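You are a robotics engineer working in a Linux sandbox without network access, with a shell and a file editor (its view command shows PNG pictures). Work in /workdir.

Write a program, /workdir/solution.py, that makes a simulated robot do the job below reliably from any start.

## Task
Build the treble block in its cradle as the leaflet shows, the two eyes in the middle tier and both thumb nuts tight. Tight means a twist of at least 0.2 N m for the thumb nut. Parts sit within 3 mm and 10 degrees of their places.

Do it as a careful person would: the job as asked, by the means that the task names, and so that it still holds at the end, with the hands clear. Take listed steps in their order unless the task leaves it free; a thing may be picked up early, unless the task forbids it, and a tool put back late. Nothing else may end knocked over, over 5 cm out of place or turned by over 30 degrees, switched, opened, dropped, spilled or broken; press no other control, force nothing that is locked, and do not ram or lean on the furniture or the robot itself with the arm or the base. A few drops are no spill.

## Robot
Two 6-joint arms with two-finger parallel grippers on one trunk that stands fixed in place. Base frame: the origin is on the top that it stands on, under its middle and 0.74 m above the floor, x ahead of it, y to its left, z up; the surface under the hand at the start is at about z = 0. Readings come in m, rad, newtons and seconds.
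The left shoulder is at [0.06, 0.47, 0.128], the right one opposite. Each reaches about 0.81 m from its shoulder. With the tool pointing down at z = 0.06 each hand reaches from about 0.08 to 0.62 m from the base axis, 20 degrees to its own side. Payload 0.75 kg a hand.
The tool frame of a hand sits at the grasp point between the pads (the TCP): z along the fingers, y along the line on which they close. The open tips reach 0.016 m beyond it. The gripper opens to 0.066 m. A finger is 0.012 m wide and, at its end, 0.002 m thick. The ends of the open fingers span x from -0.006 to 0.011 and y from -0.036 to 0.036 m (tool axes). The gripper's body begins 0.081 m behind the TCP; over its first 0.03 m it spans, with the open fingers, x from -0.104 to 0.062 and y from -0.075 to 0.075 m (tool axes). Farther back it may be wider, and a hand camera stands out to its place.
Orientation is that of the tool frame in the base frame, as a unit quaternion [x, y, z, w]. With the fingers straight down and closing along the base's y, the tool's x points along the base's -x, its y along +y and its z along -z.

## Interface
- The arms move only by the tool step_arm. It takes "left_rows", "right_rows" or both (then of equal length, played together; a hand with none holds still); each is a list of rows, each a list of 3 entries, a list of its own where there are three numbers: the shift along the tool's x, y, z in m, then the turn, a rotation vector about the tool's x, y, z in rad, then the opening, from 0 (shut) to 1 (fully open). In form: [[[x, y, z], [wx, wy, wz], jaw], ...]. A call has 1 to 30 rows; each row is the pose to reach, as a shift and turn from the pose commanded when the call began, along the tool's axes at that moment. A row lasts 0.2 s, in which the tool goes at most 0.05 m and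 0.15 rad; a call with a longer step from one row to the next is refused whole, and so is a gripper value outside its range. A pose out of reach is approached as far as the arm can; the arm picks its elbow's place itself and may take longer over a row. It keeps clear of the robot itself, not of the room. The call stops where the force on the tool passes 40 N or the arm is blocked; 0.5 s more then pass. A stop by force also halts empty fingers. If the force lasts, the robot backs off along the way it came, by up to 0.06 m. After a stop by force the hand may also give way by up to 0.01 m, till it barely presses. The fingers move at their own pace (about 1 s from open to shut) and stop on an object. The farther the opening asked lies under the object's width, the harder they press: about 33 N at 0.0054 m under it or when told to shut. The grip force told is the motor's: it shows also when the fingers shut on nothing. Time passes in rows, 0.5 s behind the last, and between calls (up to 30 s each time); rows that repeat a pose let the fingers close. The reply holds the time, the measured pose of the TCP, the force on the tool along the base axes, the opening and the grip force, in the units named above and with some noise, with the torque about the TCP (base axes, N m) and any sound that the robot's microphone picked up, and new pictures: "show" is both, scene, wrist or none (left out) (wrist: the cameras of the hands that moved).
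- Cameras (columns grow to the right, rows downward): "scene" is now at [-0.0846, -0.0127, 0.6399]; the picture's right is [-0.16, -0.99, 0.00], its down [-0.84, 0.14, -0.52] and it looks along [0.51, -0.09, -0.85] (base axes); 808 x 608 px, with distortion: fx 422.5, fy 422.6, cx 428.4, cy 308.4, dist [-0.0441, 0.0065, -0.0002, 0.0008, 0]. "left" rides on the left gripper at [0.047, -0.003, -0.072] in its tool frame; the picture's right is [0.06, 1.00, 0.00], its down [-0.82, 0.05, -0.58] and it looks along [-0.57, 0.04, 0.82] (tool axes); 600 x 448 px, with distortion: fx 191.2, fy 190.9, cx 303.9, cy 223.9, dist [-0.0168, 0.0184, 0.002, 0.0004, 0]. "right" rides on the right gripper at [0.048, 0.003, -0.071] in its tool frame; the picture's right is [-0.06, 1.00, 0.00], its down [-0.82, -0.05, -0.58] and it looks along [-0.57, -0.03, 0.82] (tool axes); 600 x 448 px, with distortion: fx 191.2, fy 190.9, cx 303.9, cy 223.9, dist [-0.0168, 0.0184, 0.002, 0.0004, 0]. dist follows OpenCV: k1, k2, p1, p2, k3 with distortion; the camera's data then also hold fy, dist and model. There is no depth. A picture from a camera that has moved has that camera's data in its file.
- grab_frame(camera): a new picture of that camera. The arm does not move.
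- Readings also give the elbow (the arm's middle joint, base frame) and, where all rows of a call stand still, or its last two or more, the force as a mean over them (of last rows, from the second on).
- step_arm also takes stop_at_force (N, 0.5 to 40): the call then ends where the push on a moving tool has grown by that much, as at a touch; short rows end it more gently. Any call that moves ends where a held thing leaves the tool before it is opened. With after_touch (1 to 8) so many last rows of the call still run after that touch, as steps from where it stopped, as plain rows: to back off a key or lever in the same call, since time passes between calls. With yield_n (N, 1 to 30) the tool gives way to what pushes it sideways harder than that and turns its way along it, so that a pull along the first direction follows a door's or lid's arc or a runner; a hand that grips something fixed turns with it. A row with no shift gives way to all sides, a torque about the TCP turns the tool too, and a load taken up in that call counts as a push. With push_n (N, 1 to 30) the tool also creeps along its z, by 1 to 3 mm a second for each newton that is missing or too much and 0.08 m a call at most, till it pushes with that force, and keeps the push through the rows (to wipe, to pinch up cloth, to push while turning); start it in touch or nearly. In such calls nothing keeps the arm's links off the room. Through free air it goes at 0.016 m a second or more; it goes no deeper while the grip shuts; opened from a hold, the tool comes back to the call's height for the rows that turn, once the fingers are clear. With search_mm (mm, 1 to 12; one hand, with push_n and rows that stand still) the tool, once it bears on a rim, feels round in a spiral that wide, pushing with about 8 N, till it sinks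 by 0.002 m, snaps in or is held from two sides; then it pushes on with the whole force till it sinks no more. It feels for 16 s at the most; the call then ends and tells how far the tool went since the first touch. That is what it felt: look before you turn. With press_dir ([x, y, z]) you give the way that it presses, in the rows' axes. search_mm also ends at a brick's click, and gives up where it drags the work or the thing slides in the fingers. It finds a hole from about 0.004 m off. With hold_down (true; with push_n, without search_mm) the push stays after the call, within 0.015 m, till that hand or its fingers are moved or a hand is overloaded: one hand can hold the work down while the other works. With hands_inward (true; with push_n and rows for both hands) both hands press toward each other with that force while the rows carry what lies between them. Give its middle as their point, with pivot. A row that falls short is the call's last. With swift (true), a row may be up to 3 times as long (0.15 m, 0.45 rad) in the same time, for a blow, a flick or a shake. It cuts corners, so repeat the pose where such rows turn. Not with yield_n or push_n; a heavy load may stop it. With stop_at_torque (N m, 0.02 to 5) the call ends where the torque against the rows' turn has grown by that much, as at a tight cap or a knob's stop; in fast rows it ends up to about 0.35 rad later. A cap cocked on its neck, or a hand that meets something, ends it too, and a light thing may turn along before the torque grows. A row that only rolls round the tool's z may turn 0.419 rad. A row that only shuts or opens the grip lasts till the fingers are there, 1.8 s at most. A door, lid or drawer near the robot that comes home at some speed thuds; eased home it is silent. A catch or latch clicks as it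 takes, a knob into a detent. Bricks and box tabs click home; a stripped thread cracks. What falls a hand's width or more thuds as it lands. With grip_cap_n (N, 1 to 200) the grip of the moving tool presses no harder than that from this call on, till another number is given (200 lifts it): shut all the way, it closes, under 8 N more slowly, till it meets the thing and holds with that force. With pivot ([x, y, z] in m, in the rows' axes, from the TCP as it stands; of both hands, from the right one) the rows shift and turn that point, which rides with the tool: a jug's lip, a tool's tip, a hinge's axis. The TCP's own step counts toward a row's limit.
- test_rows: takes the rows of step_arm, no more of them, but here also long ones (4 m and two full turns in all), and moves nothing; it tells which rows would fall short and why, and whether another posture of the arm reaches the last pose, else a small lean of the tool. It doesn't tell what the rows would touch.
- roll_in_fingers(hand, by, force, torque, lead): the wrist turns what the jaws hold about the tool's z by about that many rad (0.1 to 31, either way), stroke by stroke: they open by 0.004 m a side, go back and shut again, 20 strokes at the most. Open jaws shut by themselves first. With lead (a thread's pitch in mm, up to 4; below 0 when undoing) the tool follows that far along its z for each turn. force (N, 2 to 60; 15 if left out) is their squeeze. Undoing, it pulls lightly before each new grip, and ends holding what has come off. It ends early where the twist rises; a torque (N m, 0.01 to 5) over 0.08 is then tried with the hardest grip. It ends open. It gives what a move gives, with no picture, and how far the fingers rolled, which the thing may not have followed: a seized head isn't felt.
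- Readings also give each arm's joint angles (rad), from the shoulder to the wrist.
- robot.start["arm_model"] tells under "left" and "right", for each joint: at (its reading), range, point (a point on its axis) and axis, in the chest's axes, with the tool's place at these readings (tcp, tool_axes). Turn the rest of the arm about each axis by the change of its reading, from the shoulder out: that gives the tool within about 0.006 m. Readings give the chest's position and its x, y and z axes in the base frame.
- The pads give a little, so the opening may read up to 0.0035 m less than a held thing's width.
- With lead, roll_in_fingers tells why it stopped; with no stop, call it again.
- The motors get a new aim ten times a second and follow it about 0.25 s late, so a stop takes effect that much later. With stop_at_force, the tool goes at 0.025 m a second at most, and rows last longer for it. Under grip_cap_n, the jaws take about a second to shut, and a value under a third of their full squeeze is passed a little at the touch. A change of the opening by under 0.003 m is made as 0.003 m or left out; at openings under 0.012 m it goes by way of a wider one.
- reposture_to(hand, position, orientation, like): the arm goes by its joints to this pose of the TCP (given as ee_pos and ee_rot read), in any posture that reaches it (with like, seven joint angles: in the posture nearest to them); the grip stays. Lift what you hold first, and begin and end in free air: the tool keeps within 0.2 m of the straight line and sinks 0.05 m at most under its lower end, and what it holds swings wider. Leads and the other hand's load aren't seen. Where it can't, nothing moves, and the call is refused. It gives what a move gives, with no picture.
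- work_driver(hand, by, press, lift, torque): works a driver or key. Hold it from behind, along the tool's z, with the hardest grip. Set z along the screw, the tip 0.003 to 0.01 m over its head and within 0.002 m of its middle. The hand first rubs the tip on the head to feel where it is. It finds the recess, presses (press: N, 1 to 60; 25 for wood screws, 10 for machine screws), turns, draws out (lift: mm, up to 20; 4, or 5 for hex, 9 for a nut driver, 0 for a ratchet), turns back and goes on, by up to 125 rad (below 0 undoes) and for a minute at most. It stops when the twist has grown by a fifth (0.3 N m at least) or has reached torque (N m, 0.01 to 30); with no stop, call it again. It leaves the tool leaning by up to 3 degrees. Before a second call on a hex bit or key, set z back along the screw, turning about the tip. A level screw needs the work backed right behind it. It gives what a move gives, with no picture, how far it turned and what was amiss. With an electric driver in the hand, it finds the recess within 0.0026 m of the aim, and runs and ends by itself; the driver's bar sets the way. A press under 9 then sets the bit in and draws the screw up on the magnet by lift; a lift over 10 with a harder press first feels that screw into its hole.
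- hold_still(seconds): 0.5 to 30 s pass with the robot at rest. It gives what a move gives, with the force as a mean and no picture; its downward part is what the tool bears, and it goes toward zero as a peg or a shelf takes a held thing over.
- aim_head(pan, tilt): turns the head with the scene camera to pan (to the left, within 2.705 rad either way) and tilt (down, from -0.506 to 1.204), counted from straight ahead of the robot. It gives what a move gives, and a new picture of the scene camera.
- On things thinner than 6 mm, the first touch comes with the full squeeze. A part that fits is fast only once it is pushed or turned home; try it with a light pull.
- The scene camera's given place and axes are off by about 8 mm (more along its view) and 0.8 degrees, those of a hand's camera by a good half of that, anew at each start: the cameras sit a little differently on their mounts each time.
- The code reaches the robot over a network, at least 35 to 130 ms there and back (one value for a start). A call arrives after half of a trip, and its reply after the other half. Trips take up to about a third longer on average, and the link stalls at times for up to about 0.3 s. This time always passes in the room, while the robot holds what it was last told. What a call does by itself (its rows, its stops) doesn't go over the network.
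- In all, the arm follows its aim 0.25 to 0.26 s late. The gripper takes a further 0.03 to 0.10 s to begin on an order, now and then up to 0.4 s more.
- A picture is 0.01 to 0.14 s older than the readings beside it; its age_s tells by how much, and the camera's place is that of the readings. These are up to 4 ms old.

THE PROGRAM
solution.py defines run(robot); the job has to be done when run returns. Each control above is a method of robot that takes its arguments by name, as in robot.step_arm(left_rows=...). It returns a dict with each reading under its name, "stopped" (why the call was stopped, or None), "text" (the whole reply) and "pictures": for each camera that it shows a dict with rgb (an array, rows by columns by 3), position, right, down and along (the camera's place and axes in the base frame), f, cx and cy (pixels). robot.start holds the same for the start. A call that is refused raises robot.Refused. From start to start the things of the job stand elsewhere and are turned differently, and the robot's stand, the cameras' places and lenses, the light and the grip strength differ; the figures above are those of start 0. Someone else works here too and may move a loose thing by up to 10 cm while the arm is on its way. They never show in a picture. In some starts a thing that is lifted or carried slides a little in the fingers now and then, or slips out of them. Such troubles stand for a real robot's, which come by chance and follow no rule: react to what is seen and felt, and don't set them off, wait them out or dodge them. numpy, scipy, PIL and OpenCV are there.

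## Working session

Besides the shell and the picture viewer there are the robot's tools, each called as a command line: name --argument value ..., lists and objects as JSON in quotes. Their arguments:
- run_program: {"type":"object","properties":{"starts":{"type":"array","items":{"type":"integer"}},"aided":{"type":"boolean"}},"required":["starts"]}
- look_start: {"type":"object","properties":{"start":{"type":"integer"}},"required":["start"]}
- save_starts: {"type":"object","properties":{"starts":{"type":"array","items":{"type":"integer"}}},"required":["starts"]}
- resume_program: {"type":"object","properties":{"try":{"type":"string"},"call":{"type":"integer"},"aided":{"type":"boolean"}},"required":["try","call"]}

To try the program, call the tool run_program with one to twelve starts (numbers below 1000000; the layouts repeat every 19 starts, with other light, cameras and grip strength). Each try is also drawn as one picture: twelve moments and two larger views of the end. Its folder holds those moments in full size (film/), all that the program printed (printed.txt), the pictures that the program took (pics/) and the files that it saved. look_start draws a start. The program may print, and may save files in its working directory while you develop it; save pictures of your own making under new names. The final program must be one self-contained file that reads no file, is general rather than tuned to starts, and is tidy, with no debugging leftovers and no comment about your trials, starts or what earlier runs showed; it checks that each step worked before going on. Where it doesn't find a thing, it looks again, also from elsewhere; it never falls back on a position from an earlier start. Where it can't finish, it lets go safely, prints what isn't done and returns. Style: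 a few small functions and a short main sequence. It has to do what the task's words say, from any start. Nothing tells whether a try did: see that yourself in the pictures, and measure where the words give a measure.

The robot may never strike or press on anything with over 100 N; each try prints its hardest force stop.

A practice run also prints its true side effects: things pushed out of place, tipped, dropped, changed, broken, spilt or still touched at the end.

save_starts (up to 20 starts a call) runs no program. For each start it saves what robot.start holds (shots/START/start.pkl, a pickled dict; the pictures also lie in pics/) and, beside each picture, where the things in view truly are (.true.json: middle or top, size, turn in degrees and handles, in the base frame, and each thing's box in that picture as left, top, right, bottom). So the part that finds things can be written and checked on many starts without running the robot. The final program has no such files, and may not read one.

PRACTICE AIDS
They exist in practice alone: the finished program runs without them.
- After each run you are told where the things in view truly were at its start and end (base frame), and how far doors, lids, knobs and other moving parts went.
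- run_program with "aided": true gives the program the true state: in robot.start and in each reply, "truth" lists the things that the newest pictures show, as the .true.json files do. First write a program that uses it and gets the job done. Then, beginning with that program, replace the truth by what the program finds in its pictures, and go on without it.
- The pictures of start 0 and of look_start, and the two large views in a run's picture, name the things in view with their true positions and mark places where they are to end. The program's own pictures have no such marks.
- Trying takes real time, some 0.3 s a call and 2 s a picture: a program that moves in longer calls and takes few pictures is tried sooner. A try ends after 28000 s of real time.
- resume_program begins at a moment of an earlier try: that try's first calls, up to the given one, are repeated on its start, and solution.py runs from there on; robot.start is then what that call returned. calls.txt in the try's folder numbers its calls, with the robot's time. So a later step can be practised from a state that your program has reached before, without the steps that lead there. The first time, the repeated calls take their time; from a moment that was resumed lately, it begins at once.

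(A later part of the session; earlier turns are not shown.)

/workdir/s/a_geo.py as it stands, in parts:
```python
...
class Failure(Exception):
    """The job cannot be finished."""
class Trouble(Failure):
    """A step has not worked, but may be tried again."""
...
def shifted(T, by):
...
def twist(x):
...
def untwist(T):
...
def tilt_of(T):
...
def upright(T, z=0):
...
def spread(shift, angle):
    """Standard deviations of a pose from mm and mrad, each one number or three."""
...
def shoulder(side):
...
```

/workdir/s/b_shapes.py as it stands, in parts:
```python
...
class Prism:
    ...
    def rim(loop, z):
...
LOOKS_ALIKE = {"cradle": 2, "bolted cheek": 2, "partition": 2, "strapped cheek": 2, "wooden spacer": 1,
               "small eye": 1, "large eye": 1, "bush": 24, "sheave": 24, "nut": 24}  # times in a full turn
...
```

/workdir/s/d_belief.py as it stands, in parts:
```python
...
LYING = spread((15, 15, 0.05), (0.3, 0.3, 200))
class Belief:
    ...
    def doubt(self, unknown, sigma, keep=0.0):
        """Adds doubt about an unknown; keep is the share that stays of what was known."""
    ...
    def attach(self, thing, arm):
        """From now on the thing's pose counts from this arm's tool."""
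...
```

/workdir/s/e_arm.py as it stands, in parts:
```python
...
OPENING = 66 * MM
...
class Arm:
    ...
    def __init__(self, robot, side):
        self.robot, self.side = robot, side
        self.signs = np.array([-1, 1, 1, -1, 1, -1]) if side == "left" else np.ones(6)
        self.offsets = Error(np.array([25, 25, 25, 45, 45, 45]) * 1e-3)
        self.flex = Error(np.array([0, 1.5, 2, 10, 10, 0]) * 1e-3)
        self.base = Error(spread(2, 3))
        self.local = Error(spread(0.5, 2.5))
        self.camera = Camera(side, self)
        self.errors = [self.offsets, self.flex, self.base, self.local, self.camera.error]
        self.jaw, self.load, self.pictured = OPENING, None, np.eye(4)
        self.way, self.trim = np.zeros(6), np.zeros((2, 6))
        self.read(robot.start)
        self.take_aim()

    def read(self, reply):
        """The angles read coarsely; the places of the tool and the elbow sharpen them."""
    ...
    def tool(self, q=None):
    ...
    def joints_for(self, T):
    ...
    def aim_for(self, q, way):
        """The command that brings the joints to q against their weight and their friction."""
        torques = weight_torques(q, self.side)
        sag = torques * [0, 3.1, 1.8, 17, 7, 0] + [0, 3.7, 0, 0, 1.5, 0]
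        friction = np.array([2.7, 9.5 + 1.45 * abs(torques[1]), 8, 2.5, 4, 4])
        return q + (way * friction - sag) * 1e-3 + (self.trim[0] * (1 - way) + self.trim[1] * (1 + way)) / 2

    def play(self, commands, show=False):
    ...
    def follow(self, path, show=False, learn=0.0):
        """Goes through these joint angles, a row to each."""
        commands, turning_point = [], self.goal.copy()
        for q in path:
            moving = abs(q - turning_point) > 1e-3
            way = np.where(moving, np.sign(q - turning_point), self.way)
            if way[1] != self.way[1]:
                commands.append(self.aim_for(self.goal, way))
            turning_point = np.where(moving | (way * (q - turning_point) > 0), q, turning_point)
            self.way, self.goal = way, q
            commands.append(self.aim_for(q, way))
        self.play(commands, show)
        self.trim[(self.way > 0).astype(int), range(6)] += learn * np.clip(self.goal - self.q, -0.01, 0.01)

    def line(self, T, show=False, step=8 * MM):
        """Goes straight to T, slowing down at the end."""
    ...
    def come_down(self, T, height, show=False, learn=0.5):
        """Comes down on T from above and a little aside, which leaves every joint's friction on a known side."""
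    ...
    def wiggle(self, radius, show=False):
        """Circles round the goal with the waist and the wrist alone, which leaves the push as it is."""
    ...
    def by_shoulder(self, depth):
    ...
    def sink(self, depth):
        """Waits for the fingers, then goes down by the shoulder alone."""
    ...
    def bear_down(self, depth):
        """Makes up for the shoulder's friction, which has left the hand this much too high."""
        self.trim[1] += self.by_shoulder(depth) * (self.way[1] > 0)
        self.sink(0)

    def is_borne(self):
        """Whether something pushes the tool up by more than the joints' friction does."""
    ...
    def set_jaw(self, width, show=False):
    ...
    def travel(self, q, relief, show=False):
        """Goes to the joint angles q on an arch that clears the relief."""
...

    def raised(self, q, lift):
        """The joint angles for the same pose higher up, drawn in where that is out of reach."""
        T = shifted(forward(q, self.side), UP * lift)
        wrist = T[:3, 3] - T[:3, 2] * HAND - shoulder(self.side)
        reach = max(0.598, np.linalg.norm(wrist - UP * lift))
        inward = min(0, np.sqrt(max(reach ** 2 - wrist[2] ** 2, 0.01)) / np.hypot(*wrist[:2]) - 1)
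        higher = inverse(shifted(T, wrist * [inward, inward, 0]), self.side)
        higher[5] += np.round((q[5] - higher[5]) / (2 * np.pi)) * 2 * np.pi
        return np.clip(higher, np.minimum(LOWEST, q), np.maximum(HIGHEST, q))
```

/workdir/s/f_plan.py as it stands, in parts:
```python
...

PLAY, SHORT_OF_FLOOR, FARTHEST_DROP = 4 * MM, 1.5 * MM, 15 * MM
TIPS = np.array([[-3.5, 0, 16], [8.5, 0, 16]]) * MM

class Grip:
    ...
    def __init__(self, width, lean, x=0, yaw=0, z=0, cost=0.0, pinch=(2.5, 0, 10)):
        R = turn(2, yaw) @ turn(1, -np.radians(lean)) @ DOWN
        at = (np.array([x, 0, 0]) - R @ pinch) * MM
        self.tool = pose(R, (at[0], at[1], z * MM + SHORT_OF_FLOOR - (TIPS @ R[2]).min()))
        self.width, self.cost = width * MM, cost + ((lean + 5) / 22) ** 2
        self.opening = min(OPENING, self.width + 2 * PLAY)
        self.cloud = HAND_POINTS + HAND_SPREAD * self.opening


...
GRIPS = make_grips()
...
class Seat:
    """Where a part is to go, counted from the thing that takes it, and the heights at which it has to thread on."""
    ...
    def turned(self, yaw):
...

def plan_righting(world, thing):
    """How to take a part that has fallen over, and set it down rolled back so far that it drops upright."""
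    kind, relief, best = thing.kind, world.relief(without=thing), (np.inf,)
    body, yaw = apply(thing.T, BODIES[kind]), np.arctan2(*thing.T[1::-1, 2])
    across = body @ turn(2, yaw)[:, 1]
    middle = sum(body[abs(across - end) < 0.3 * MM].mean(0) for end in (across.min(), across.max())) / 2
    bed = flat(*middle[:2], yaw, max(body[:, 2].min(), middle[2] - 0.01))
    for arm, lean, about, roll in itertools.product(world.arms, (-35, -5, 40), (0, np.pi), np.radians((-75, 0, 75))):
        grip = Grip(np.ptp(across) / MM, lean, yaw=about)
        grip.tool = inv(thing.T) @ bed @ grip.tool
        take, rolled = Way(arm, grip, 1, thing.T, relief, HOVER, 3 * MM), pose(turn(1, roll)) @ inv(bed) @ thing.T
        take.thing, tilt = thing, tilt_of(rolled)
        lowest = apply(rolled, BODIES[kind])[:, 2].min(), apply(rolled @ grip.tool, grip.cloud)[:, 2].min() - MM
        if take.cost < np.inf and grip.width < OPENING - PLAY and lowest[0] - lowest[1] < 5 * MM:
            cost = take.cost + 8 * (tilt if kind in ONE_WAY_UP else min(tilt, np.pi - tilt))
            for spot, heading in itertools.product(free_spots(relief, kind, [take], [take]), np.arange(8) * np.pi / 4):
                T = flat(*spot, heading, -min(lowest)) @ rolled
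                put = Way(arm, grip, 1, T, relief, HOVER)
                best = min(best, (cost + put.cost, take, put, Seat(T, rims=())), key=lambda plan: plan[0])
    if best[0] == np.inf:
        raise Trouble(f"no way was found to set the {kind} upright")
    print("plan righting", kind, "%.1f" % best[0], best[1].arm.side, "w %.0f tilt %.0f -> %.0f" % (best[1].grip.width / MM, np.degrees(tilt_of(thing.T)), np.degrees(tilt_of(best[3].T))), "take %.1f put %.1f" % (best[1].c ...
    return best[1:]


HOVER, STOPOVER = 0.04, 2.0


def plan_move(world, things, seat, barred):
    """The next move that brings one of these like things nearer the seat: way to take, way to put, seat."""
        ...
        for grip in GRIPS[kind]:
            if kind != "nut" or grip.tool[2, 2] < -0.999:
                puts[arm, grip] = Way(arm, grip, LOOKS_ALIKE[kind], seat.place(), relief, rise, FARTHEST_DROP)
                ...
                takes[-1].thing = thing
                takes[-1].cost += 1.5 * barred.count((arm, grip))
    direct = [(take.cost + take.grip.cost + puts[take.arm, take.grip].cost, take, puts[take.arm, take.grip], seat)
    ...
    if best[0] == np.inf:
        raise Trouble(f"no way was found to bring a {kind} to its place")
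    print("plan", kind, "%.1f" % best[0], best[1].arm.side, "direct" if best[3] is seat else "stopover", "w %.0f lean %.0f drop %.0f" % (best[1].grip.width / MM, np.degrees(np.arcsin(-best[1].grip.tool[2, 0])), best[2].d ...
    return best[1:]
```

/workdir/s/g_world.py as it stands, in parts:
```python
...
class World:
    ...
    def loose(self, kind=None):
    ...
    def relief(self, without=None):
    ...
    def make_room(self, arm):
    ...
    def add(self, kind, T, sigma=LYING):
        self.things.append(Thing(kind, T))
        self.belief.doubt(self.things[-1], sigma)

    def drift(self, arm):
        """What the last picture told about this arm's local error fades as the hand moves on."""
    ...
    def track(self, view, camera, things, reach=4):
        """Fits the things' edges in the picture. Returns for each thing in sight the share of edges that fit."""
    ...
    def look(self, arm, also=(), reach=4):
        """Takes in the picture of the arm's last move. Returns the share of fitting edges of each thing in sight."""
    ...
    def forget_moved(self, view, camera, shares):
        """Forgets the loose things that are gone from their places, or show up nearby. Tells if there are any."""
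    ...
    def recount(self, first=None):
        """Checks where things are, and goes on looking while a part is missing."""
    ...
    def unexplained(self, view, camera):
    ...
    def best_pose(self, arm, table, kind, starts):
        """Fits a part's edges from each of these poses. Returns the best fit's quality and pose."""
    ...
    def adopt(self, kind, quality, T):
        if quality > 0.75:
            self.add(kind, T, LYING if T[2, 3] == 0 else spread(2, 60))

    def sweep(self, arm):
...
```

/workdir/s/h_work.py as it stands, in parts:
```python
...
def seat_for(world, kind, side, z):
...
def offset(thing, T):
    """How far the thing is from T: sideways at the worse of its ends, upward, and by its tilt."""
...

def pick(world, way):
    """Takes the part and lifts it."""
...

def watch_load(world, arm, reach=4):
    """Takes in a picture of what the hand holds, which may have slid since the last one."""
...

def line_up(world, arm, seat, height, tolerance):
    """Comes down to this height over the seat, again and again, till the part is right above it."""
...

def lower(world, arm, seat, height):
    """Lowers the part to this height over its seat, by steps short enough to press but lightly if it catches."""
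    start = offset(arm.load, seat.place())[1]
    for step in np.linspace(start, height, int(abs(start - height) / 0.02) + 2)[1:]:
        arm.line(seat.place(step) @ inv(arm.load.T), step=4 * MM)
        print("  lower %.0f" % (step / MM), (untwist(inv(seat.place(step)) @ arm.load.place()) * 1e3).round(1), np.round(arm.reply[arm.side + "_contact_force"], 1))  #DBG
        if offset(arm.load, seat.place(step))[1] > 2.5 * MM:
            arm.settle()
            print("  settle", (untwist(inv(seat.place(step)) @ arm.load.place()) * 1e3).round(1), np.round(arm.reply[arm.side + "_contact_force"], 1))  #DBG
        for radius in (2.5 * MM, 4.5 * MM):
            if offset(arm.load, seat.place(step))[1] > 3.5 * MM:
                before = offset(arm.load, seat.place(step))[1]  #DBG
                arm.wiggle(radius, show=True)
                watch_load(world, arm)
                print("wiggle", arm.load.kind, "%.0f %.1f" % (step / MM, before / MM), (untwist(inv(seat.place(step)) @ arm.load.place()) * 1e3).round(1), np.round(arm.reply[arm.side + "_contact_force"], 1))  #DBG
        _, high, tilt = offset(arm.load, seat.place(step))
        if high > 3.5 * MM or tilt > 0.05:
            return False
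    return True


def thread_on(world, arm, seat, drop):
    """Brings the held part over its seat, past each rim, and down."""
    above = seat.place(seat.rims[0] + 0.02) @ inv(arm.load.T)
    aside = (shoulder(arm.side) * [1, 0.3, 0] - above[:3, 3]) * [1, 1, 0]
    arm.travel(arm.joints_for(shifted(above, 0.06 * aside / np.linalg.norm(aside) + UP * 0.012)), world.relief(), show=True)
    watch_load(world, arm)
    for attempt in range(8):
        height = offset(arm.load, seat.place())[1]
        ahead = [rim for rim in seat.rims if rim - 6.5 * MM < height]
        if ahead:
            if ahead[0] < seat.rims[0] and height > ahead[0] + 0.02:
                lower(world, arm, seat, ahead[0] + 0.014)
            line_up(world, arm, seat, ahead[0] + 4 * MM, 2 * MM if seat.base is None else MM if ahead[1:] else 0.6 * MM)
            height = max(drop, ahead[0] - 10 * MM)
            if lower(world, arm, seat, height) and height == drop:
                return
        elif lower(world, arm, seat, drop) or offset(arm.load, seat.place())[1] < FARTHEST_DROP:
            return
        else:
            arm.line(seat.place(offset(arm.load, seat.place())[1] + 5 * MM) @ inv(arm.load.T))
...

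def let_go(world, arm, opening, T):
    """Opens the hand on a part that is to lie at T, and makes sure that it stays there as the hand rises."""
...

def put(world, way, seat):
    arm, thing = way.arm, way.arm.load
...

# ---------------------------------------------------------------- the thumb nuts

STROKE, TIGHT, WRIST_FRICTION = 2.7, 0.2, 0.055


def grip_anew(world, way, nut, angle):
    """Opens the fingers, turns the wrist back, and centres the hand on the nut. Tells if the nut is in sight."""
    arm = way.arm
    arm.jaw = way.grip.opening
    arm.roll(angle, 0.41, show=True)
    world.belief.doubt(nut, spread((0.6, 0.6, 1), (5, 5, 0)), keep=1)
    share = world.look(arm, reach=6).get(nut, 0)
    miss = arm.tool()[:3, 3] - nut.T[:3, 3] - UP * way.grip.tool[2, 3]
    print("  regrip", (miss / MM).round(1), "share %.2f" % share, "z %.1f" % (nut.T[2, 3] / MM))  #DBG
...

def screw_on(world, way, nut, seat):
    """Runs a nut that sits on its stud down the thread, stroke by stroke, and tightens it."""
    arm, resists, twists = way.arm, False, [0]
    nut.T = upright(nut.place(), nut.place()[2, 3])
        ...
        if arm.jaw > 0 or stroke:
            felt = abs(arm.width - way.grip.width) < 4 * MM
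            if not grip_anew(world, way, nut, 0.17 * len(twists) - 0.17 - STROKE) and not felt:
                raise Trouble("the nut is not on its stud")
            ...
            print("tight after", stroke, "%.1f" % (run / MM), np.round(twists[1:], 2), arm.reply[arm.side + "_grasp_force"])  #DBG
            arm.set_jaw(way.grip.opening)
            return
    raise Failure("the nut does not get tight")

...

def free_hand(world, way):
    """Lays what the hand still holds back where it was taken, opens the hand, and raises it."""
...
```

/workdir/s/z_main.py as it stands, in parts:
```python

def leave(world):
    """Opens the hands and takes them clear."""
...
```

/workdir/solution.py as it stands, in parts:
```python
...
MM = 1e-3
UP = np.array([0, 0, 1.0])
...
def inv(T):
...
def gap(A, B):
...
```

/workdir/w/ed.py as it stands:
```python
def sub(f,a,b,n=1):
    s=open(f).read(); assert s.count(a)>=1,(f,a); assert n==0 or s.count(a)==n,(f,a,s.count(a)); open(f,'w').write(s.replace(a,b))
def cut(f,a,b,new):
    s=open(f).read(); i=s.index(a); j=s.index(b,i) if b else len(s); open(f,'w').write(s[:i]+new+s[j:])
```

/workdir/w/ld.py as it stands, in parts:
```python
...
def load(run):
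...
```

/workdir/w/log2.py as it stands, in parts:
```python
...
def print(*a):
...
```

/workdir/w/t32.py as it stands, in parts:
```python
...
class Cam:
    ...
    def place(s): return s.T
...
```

```bash
cd /workdir && cat > w/e30.py <<'E'
import sys; sys.path.insert(0,'w')
from ed import *
e='s/e_arm.py'
sub(e,"self.way, self.trim = np.zeros(6), np.zeros((2, 6))","self.way, self.trim, self.push = np.zeros(6), np.zeros((2, 6)), np.zeros(6)")
sub(e,"""        return q + (way * friction - sag) * 1e-3 + (self.trim[0] * (1 - way) + self.trim[1] * (1 + way)) / 2
""","""        trim = (self.trim[0] * (1 - way) + (self.trim[1] + self.push) * (1 + way)) / 2
        return q + (way * friction - sag) * 1e-3 + trim
""")
sub(e,"        self.trim[1] += self.by_shoulder(depth) * (self.way[1] > 0)\n","        self.push += self.by_shoulder(depth) * (self.way[1] > 0)\n")
sub(e,"""            if way[1] != self.way[1]:
                commands.append(self.aim_for(self.goal, way))
""","""            if way[1] != self.way[1]:
                self.push = np.zeros(6)
                commands.append(self.aim_for(self.goal, way))
""")
sub(e,'''    def raised(self, q, lift):''','''    def rise(self, height, show=False):
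        self.follow([self.raised(self.goal, h) for h in [*np.arange(0.012, height, 0.012), height, height]], show)

    def raised(self, q, lift):''')
h='s/h_work.py'
cut(h,"def pick(world, way):","def watch_load(",'''def is_threaded(thing, seat):
    """Whether the part is on the posts or in the cradle, so that it cannot be carried off."""
    near = seat.base is not None and gap(thing.place(), seat.place()) < 8 * MM
    return near and offset(thing, seat.place())[1] < seat.rims[0] - 3 * MM


def grasp(world, way):
    """Comes down on the part, checking that it is still there, and shuts the fingers on it."""
    arm, thing = way.arm, way.thing
    hold, arm.jaw = inv(thing.T) @ way.tool, way.grip.opening
    world.make_room(arm)
    arm.travel(arm.joints_for(shifted(way.tool, UP * (HOVER + 0.015))), world.relief())
    for height in (HOVER, 0, 0, 0, 0):
        arm.come_down(shifted(thing.T @ hold, UP * height), 0.015 if height else 0.03, show=True)
        shares = world.look(arm)
        if shares.get(thing, 0) < (0.35 if height else 0.3):
            world.things.remove(thing)
            raise Trouble(f"the {thing.kind} is not where it was")
        if height and world.forget_moved(arm.view, arm.camera, shares):
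            raise Trouble("things have been moved")
        miss = arm.tool()[:3, 3] - (thing.T @ hold)[:3, 3]
        print("  pick", (miss / MM - UP * height / MM).round(1), "share %.2f" % shares[thing])  #DBG
        if np.hypot(*miss[:2]) < 2 * MM and miss[2] < 1.5 * MM:
            break
    else:
        raise Trouble(f"the fingers do not get round the {thing.kind}")
    way.haven, thing.share = arm.tool(), shares[thing]
    arm.set_jaw(0)
    print("  width %.1f of %.1f" % (arm.width / MM, way.grip.width / MM), arm.reply[arm.side + "_grasp_force"])  #DBG
    if not -5 * MM < arm.width - way.grip.width < 2 * MM:
        world.things.remove(thing)
        raise Trouble(f"the {thing.kind} is not between the fingers")
    world.belief.attach(thing, arm)
    world.belief.doubt(thing, spread((1.5, 1.5, 0.2), (8, 8, 50)), keep=1)


def carry(world, arm, seat):
    """Lifts the part, and brings it close to the place over its seat."""
    arm.line(shifted(arm.tool(arm.goal), UP * 0.03), show=True)
    watch_load(world, arm, reach=7)
    above = seat.place(seat.rims[0] + 0.02) @ inv(arm.load.T)
    aside = (shoulder(arm.side) * [1, 0.3, 0] - above[:3, 3]) * [1, 1, 0]
    near = shifted(above, 0.06 * aside / np.linalg.norm(aside) + UP * 0.012)
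    arm.travel(arm.joints_for(near), world.relief(), show=True)
    watch_load(world, arm)


''')
cut(h,"def lower(world","def let_go(",'''def lower(world, arm, seat, height):
    """Lowers the part to this height over its seat, by steps short enough to press but lightly if it catches."""
    thing, start = arm.load, offset(arm.load, seat.place())[1]
    for step in np.linspace(start, height, int(abs(start - height) / 0.02) + 2)[1:]:
        T, radii = seat.place(step), [2.5 * MM, 4.5 * MM]
        if thing.kind == "nut":
            arm.sink(max(0, offset(thing, T)[1]))
        else:
            arm.line(T @ inv(thing.T), step=4 * MM)
        print("  lower %.0f" % (step / MM), (untwist(inv(T) @ thing.place()) * 1e3).round(1), np.round(arm.reply[arm.side + "_contact_force"], 1))  #DBG
        for attempt in range(4):
            high = offset(thing, T)[1]
            if high > 2.5 * MM and not arm.is_borne():
                arm.bear_down(min(high, 4 * MM))
                print("  bear", (untwist(inv(T) @ thing.place()) * 1e3).round(1), np.round(arm.reply[arm.side + "_contact_force"], 1))  #DBG
            elif high > 3.5 * MM and radii:
                arm.wiggle(radii.pop(0), show=True)
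                watch_load(world, arm)
                print("wiggle", thing.kind, "%.0f %.1f" % (step / MM, high / MM), (untwist(inv(T) @ thing.place()) * 1e3).round(1), np.round(arm.reply[arm.side + "_contact_force"], 1))  #DBG
        _, high, tilt = offset(thing, T)
        if high > 3.5 * MM or tilt > 0.05:
            return False
    return True


def thread_on(world, arm, seat, drop):
    """Brings the held part down past each rim. Once past the last one, it is not lifted again."""
    for attempt in range(8):
        height = offset(arm.load, seat.place())[1]
        ahead = [rim for rim in seat.rims if rim - 6.5 * MM < height]
        if not ahead:
            lower(world, arm, seat, drop)
            return
        if ahead[0] < seat.rims[0] and height > ahead[0] + 0.02:
            lower(world, arm, seat, ahead[0] + 0.014)
        line_up(world, arm, seat, ahead[0] + 4 * MM, 2 * MM if seat.base is None else MM if ahead[1:] else 0.6 * MM)
        height = max(drop, ahead[0] - 10 * MM)
        if lower(world, arm, seat, height) and height == drop:
            return
    raise Trouble(f"the {arm.load.kind} catches on its way down")


''')
cut(h,"def put(world, way, seat):","# ---------------------------------------------------------------- the thumb nuts",'''def move(world, take, give, seat):
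    """Takes a part and puts it on its seat, which may be a place on the table."""
    arm, thing = take.arm, take.thing
    grasp(world, take)
    if not is_threaded(thing, seat):
        seat = seat.turned(give.yaw - take.yaw)
        carry(world, arm, seat)
    thread_on(world, arm, seat, give.drop)
    if seat.base and thing.kind != "bolted cheek":
        world.belief.doubt(seat.base, spread((0.5, 0.5, 0), (0.5, 0.5, 8)), keep=1)
    if seat.base and thing.kind == "nut":
        screw_on(world, arm, thing, seat)
    else:
        let_go(world, arm, take.grip.opening, seat.place())
    thing.built = seat.base is not None
    if not thing.built:
        thing.T = upright(thing.T)
        world.belief.doubt(thing, LYING)
    arm.line(shifted(arm.tool(arm.goal), UP * (seat.rims[0] + 0.012)), step=0.015)


''')
sub(h,"STROKE, TIGHT, WRIST_FRICTION = 2.7, 0.2, 0.055\n","STROKE, TIGHT, WRIST_FRICTION = 2.7, 0.2, 0.055\nON_NUT = next(grip for grip in GRIPS[\"nut\"] if grip.is_straight)\n")
sub(h,"def grip_anew(world, way, nut, angle):","def grip_anew(world, arm, nut, angle):")
sub(h,"    arm = way.arm\n    arm.jaw = way.grip.opening\n    arm.roll","    arm.jaw = ON_NUT.opening\n    arm.roll")
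sub(h,"UP * way.grip.tool[2, 3]","UP * ON_NUT.tool[2, 3]")
sub(h,"def screw_on(world, way, nut, seat):","def screw_on(world, arm, nut, seat):")
sub(h,"arm, resists, twists = way.arm, False, [0]","resists, twists = False, [0]")
sub(h,"felt = abs(arm.width - way.grip.width) < 4 * MM","felt = abs(arm.width - ON_NUT.width) < 4 * MM")
sub(h,"grip_anew(world, way, nut, 0.17","grip_anew(world, arm, nut, 0.17")
sub(h,"            arm.set_jaw(way.grip.opening)\n            return\n","            arm.set_jaw(ON_NUT.opening)\n            return\n")
cut(h,"def free_hand(world, way):","def leave(world):",'''def free_hand(world, way, seat):
    """Lets go of what the hand holds, on the posts if it is there and else on the table, and raises the hand."""
    arm, thing = way.arm, way.arm.load
    if thing:
        arm.set_jaw(0)
        if arm.width > 5 * MM and not is_threaded(thing, seat):
            arm.travel(arm.joints_for(shifted(way.haven, UP * HOVER)), world.relief())
            arm.come_down(shifted(way.haven, UP * 2 * MM), 0.02)
        thing.T = thing.place()
        thing.holder = arm.load = None
        world.things.remove(thing)
    arm.set_jaw(max(way.grip.opening, arm.width + PLAY))
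    arm.rise(0.03, show=True)


def find_on_posts(world, arm, kind, seat):
    """Looks for a part that has left the hand over its seat: it lies there, or has stuck on its way down."""
    world.look(arm)
    tilts = 0.2 * np.array([[0, 0], [1, 0], [-1, 0], [0, 1], [0, -1]])
    starts = [seat.place(height) @ twist(np.r_[0, 0, 0, tilt, 0])
              for height in np.arange(-4 * MM, seat.rims[0] + 4 * MM, 4 * MM) for tilt in tilts]
    thing = world.adopt(kind, *world.best_pose(arm, world.unexplained(arm.view, arm.camera), kind, starts))
    if thing:
        world.track(arm.view, arm.camera, [thing])
        aside, high, tilt = offset(thing, seat.place())
        print("on posts", kind, (untwist(inv(seat.place()) @ thing.T) * 1e3).round(1))  #DBG
        if high < -8 * MM:
            world.things.remove(thing)
        elif kind == "nut" and is_threaded(thing, seat):
            screw_on(world, arm, thing, seat)
            thing.built = True
            arm.rise(0.03, show=True)
        else:
            thing.built = aside < 3 * MM and high < 2.5 * MM and tilt < 0.05


def recover(world, way, seat):
    """Frees the hand and finds out where things are now."""
    thing = way.thing
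    free_hand(world, way, seat)
    if gap(thing.T, seat.place()) < 0.025 and not thing.built:
        world.things = [other for other in world.things if other is not thing]
        find_on_posts(world, way.arm, thing.kind, seat.turned(np.pi * (np.dot(thing.T[:2, 0], seat.place()[:2, 0]) < 0)
                                                              * (LOOKS_ALIKE[thing.kind] == 2)))
    world.recount(way.arm)


# ---------------------------------------------------------------- one step of the leaflet

def candidates(world, kind, last):
    """The parts to choose from: first any that does not lie flat on the table, then the one moved last."""
    if not world.loose(kind):
        world.recount()
    things = world.loose(kind)
    if not things:
        raise Failure(f"no {kind} was found")
    astray = [thing for thing in things if tilt_of(thing.T) > 0.1 or thing.T[2, 3] > 4 * MM]
    return astray[:1] or [thing for thing in things if last and thing is last.thing] or things


def fit_part(world, kind, side, z):
    """Brings a part of this kind to its seat, by way of the table where one grip will not do."""
    built, take, upset, failed = sum(thing.built for thing in world.things), None, False, []
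    for attempt in range(20):
        seat = seat_for(world, kind, side, z)
        try:
            if upset:
                recover(world, take, seat)
                upset = False
            elif tilt_of((things := candidates(world, kind, take))[0].T) > FALLEN:
                take, haven = plan_righting(world, things[0], failed)
                grasp(world, take)
                take.haven, upset = haven, True
            else:
                take, give, to = plan_move(world, things, seat, failed)
                move(world, take, give, to)
        except Trouble as trouble:
            print("Trying again, as", trouble)
            failed.append(take)
            upset = take is not None
        if sum(thing.built for thing in world.things) > built and not upset:
            return
    raise Failure(f"the {kind} cannot be got into its place")


''')
f='s/f_plan.py'
sub(f,"        self.opening = min(OPENING, self.width + 2 * PLAY)\n","        self.opening, self.is_straight = min(OPENING, self.width + 2 * PLAY), lean == 0\n")
sub(f,'if kind != "nut" or grip.tool[2, 2] < -0.999:','if kind != "nut" or grip.is_straight:')
sub(f,"def plan_move(world, things, seat, barred):","def plan_move(world, things, seat, failed):")
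sub(f,"takes[-1].cost += 1.5 * barred.count((arm, grip))","takes[-1].cost += 1.5 * sum(way.arm is arm and way.grip is grip for way in failed if way)")
sub(f,'raise Trouble(f"no way was found to bring','raise Failure(f"no way was found to bring')
sub(f,'raise Trouble(f"no way was found to set','raise Failure(f"no way was found to set')
sub(f,"def plan_righting(world, thing):","def plan_righting(world, thing, failed):")
sub(f,"best = min(best, (cost + put.cost, take, put, Seat(T, rims=())), key=lambda plan: plan[0])","best = min(best, (cost + put.cost, take, T @ grip.tool), key=lambda plan: plan[0])")
sub(f,'np.degrees(tilt_of(best[3].T))), "take %.1f put %.1f" % (best[1].cost, best[2].cost))','np.degrees(tilt_of(best[2] @ inv(best[1].grip.tool)))), "take %.1f" % best[1].cost)')
sub(f,"HOVER, STOPOVER = 0.04, 2.0\n\n\n","")
sub(f,"PLAY, SHORT_OF_FLOOR, FARTHEST_DROP = 4 * MM, 1.5 * MM, 15 * MM\n","PLAY, SHORT_OF_FLOOR, FARTHEST_DROP, HOVER = 4 * MM, 1.5 * MM, 15 * MM, 40 * MM\nFALLEN, STOPOVER = 0.8, 2.0  # the tilt from which a part counts as fallen over; the cost of laying one down\n")
g='s/g_world.py'
sub(g,"""            self.add(kind, T, LYING if T[2, 3] == 0 else spread(2, 60))
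""","""            return self.add(kind, T, LYING if T[2, 3] == 0 else spread(2, 60))
""")
sub(g,"""        self.belief.doubt(self.things[-1], sigma)
""","""        self.belief.doubt(self.things[-1], sigma)
        return self.things[-1]
""")
E
python3 w/e30.py && ./mk && cat w/t20.py w/t32.py
```

```text
Traceback (most recent call last):
  File "/workdir/w/e30.py", line 143, in <module>
    cut(h,"def free_hand(world, way):","def leave(world):",'''def free_hand(world, way, seat):
    ~~~^^^^^^^^^^^^^^^^^^^^^^^^^^^^^^^^^^^^^^^^^^^^^^^^^^^^^^^^^^^^^^^^^^^^^^^^^^^^^^^^^^^^^^^
  File "/workdir/w/ed.py", line 4, in cut
    s=open(f).read(); i=s.index(a); j=s.index(b,i) if b else len(s); open(f,'w').write(s[:i]+new+s[j:])
                                      ~~~~~~~^^^^^
ValueError: substring not found
```

```bash
cd /workdir && python3 - <<'E'
s=open('w/e30.py').read()
i=s.index('cut(h,"def free_hand(world, way):"')
s="import sys; sys.path.insert(0,'w')\nfrom ed import *\nh='s/h_work.py'\n"+s[i:].replace('"def leave(world):"','None')
exec(s)
E
tail -5 s/h_work.py; head -5 s/z_main.py; ./mk && cat w/t20.py w/t32.py
```

```text
        if sum(thing.built for thing in world.things) > built and not upset:
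            return
    raise Failure(f"the {kind} cannot be got into its place")




def leave(world):
    """Opens the hands and takes them clear."""
    for arm in world.arms:
from dev import *
import io,contextlib
SC=pickle.load(open('w/scenecams.pkl','rb'))
class A:
    def __init__(s,side): s.side=side; s.offsets=Error(np.ones(6))
def layout(k):
    s=pickle.load(open(f'shots/{k}/start.pkl','rb')); v=View(s['pictures']['scene']); cam=SC[k][0]
    tr=json.load(open(f'shots/{k}/pics/000_scene.true.json')); tr=truth(tr if isinstance(tr,list) else tr['things'])
    F=TableMap(v,cam).things(STOCK)
    tr+=[f[:2] for f in F if f[0]=='cradle'][:1]
    tr+=[f[:2] for f in F if f[0]=='nut' and min(gap(f[1],t[1]) for t in tr)>.02 and f[1][0,3]<.6 and abs(f[1][1,3])<.55][:2]
    return tr
import os
if not os.path.exists('w/layouts.pkl'):
    L={k:layout(k) for k in range(19)}
    for run,d,cam in pickle.load(open('w/over.pkl','rb'))[:12]:
        k=int(run[-2:])-19; view=View.__new__(View); view.__dict__=d
        B,l=TableMap(view,cam).furniture(); view.cover(apply(inv(cam),l),3)
        S=[(kk,*fit_on_table(view,cam,kk,T)) for kk,T,sc in TableMap(view,cam,B).things(STOCK)]
        S=[s for s in S if s[2]>.37]
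        lg=loadlog(run); T={}
        for n,kw,rep,_ in lg:
            for t in rep.get('truth',[]) or []: T[(t['name'],round(t['centre'][0],2),round(t['centre'][1],2))]=t
        tr=[t for t in truth(list(T.values())) if t[0]!='nut']
        sh=np.median([min((P[:3,3]-s[1][:3,3] for kk,P in tr),key=np.linalg.norm) for s in S],0)
        ex=[(s[0],shifted(s[1],sh)) for s in S if s[0] in('cradle','nut')]
        L[k]=tr+[e for e in ex if e[0]=='cradle' or min(gap(e[1],t[1]) for t in tr)>.02]
    pickle.dump(L,open('w/layouts.pkl','wb'))
L=pickle.load(open('w/layouts.pkl','rb'))
for k in map(int,sys.argv[1:]):
    w=World.__new__(World); w.arms=[A(s) for s in SIDES]; w.things=[Thing(*t) for t in L[k]]
    if not w.loose('cradle'): print(k,'no cradle'); continue
    c=w.one('cradle'); c.built=True; x,y=c.T[:2,3]; w.table=np.array([[0,y-.62],[x+.38,y+.62]]); w.leaflet=np.array([[x+.2+b,y+s,z] for b,z in((0,0),(.155,.26)) for s in(-.21,.21)])
    out=[]; t0=time.time()
    for kind,side,z in steps():
        if not w.loose(kind): out.append(kind[:5]+':none'); continue
        seat=seat_for(w,kind,side,z)
        for n in range(4):
            try:
                with contextlib.redirect_stdout(io.StringIO()) as f: take,put,to=plan_move(w,[take.thing] if n else w.loose(kind),seat,[])
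            except Trouble as e:
                out.append(kind[:5]+':FAIL'); t=w.loose(kind)[0]; t.T=seat.place(); t.built=True; break
            p=f.getvalue().split(); i=p.index('w')
            out.append(f"{kind[:5]}{'' if to is seat else '*'}:{take.arm.side[0]}{p[i-3]}/w{p[i+1]}/{p[i+3]}"+(f'/d{p[i+5]}' if p[i+5]!='0' else ''))
            take.thing.T=to.place()
            if to is seat: take.thing.built=True; break
    print(k,c.T[:2,3],'%.0fs'%(time.time()-t0),' '.join(out),flush=True)
"""offline test of examine's fitting on logged looks: t32.py RUN [idx:kind ...]"""
from dev import *
import io,contextlib,re
run=sys.argv[1]; log=loadlog(run); L=pickle.load(open(glob.glob(f'runs/{run}*/looks.pkl')[0],'rb'))
class Cam:
    arm=None
    def __init__(s,T): s.T=T
    def place(s): return s.T
class A: pass
jobs=[a.split(':') for a in sys.argv[2:]]
if not jobs:
    kind=None; fresh=False
    for l in open(glob.glob(f'runs/{run}*/detail.txt')[0]):
        m=re.match(r'\[\d+ L-?\d+\] plan ([a-z ]+) \d',l)
        if m: kind=m[1]; fresh=True
        m=re.match(r'\[\d+ L(\d+)\] +pick',l)
        if m and fresh: jobs.append((m[1],kind)); fresh=False
ims=[]
for i,kind in jobs:
    n,side,cam,th,free,tool=L[int(i)]; a=A(); a.view=View(unpack(log[n][2])['pictures'][side]); a.view.free=cv2.imdecode(free,0); a.camera=Cam(cam)
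    w=World.__new__(World); w.table=TABLE; w.leaflet=None; w.things=[Thing(k,T) for k,T,s,h,b in th]
    near=[t for t in w.things if t.kind==kind and gap(t.T,tool)<.06]; was=min(near,key=lambda t:gap(t.T,tool)) if near else None
    if was: w.things.remove(was)
    got=[]; w.add=lambda k,T,s=None:got.append(T); w.track=lambda *x:0
    t0=time.time(); table=w.unexplained(a.view,a.camera); relief=w.relief()
    spots=[relief.meets(table.eye,b) for b in table.blobs(kind)]; allspots=spots; spots=[s for s in spots if np.hypot(*(s[:2]-tool[:2,3]))<.07]
    with contextlib.redirect_stdout(io.StringIO()) as f:
        if spots: w.adopt(kind,*w.best_pose(a,table,kind,likely_poses(table,relief,kind,spots[0])))
    print(i,kind,'blobs',len(allspots),len(spots),f.getvalue().strip().replace('array',''),'err',(untwist(inv(was.T)@got[0])*1e3).round(0) if got and was else None,'%.1fs'%(time.time()-t0),flush=True)
    im=draw(a.view,[(kind,inv(cam)@T) for T in got],1.3,(150,50,450,330),gamma=.7); cv2.putText(im,str(i),(5,20),0,.7,(0,255,255),2); ims.append(im)
cv2.imwrite('w/a.png',grid(ims,min(5,len(ims))))
```

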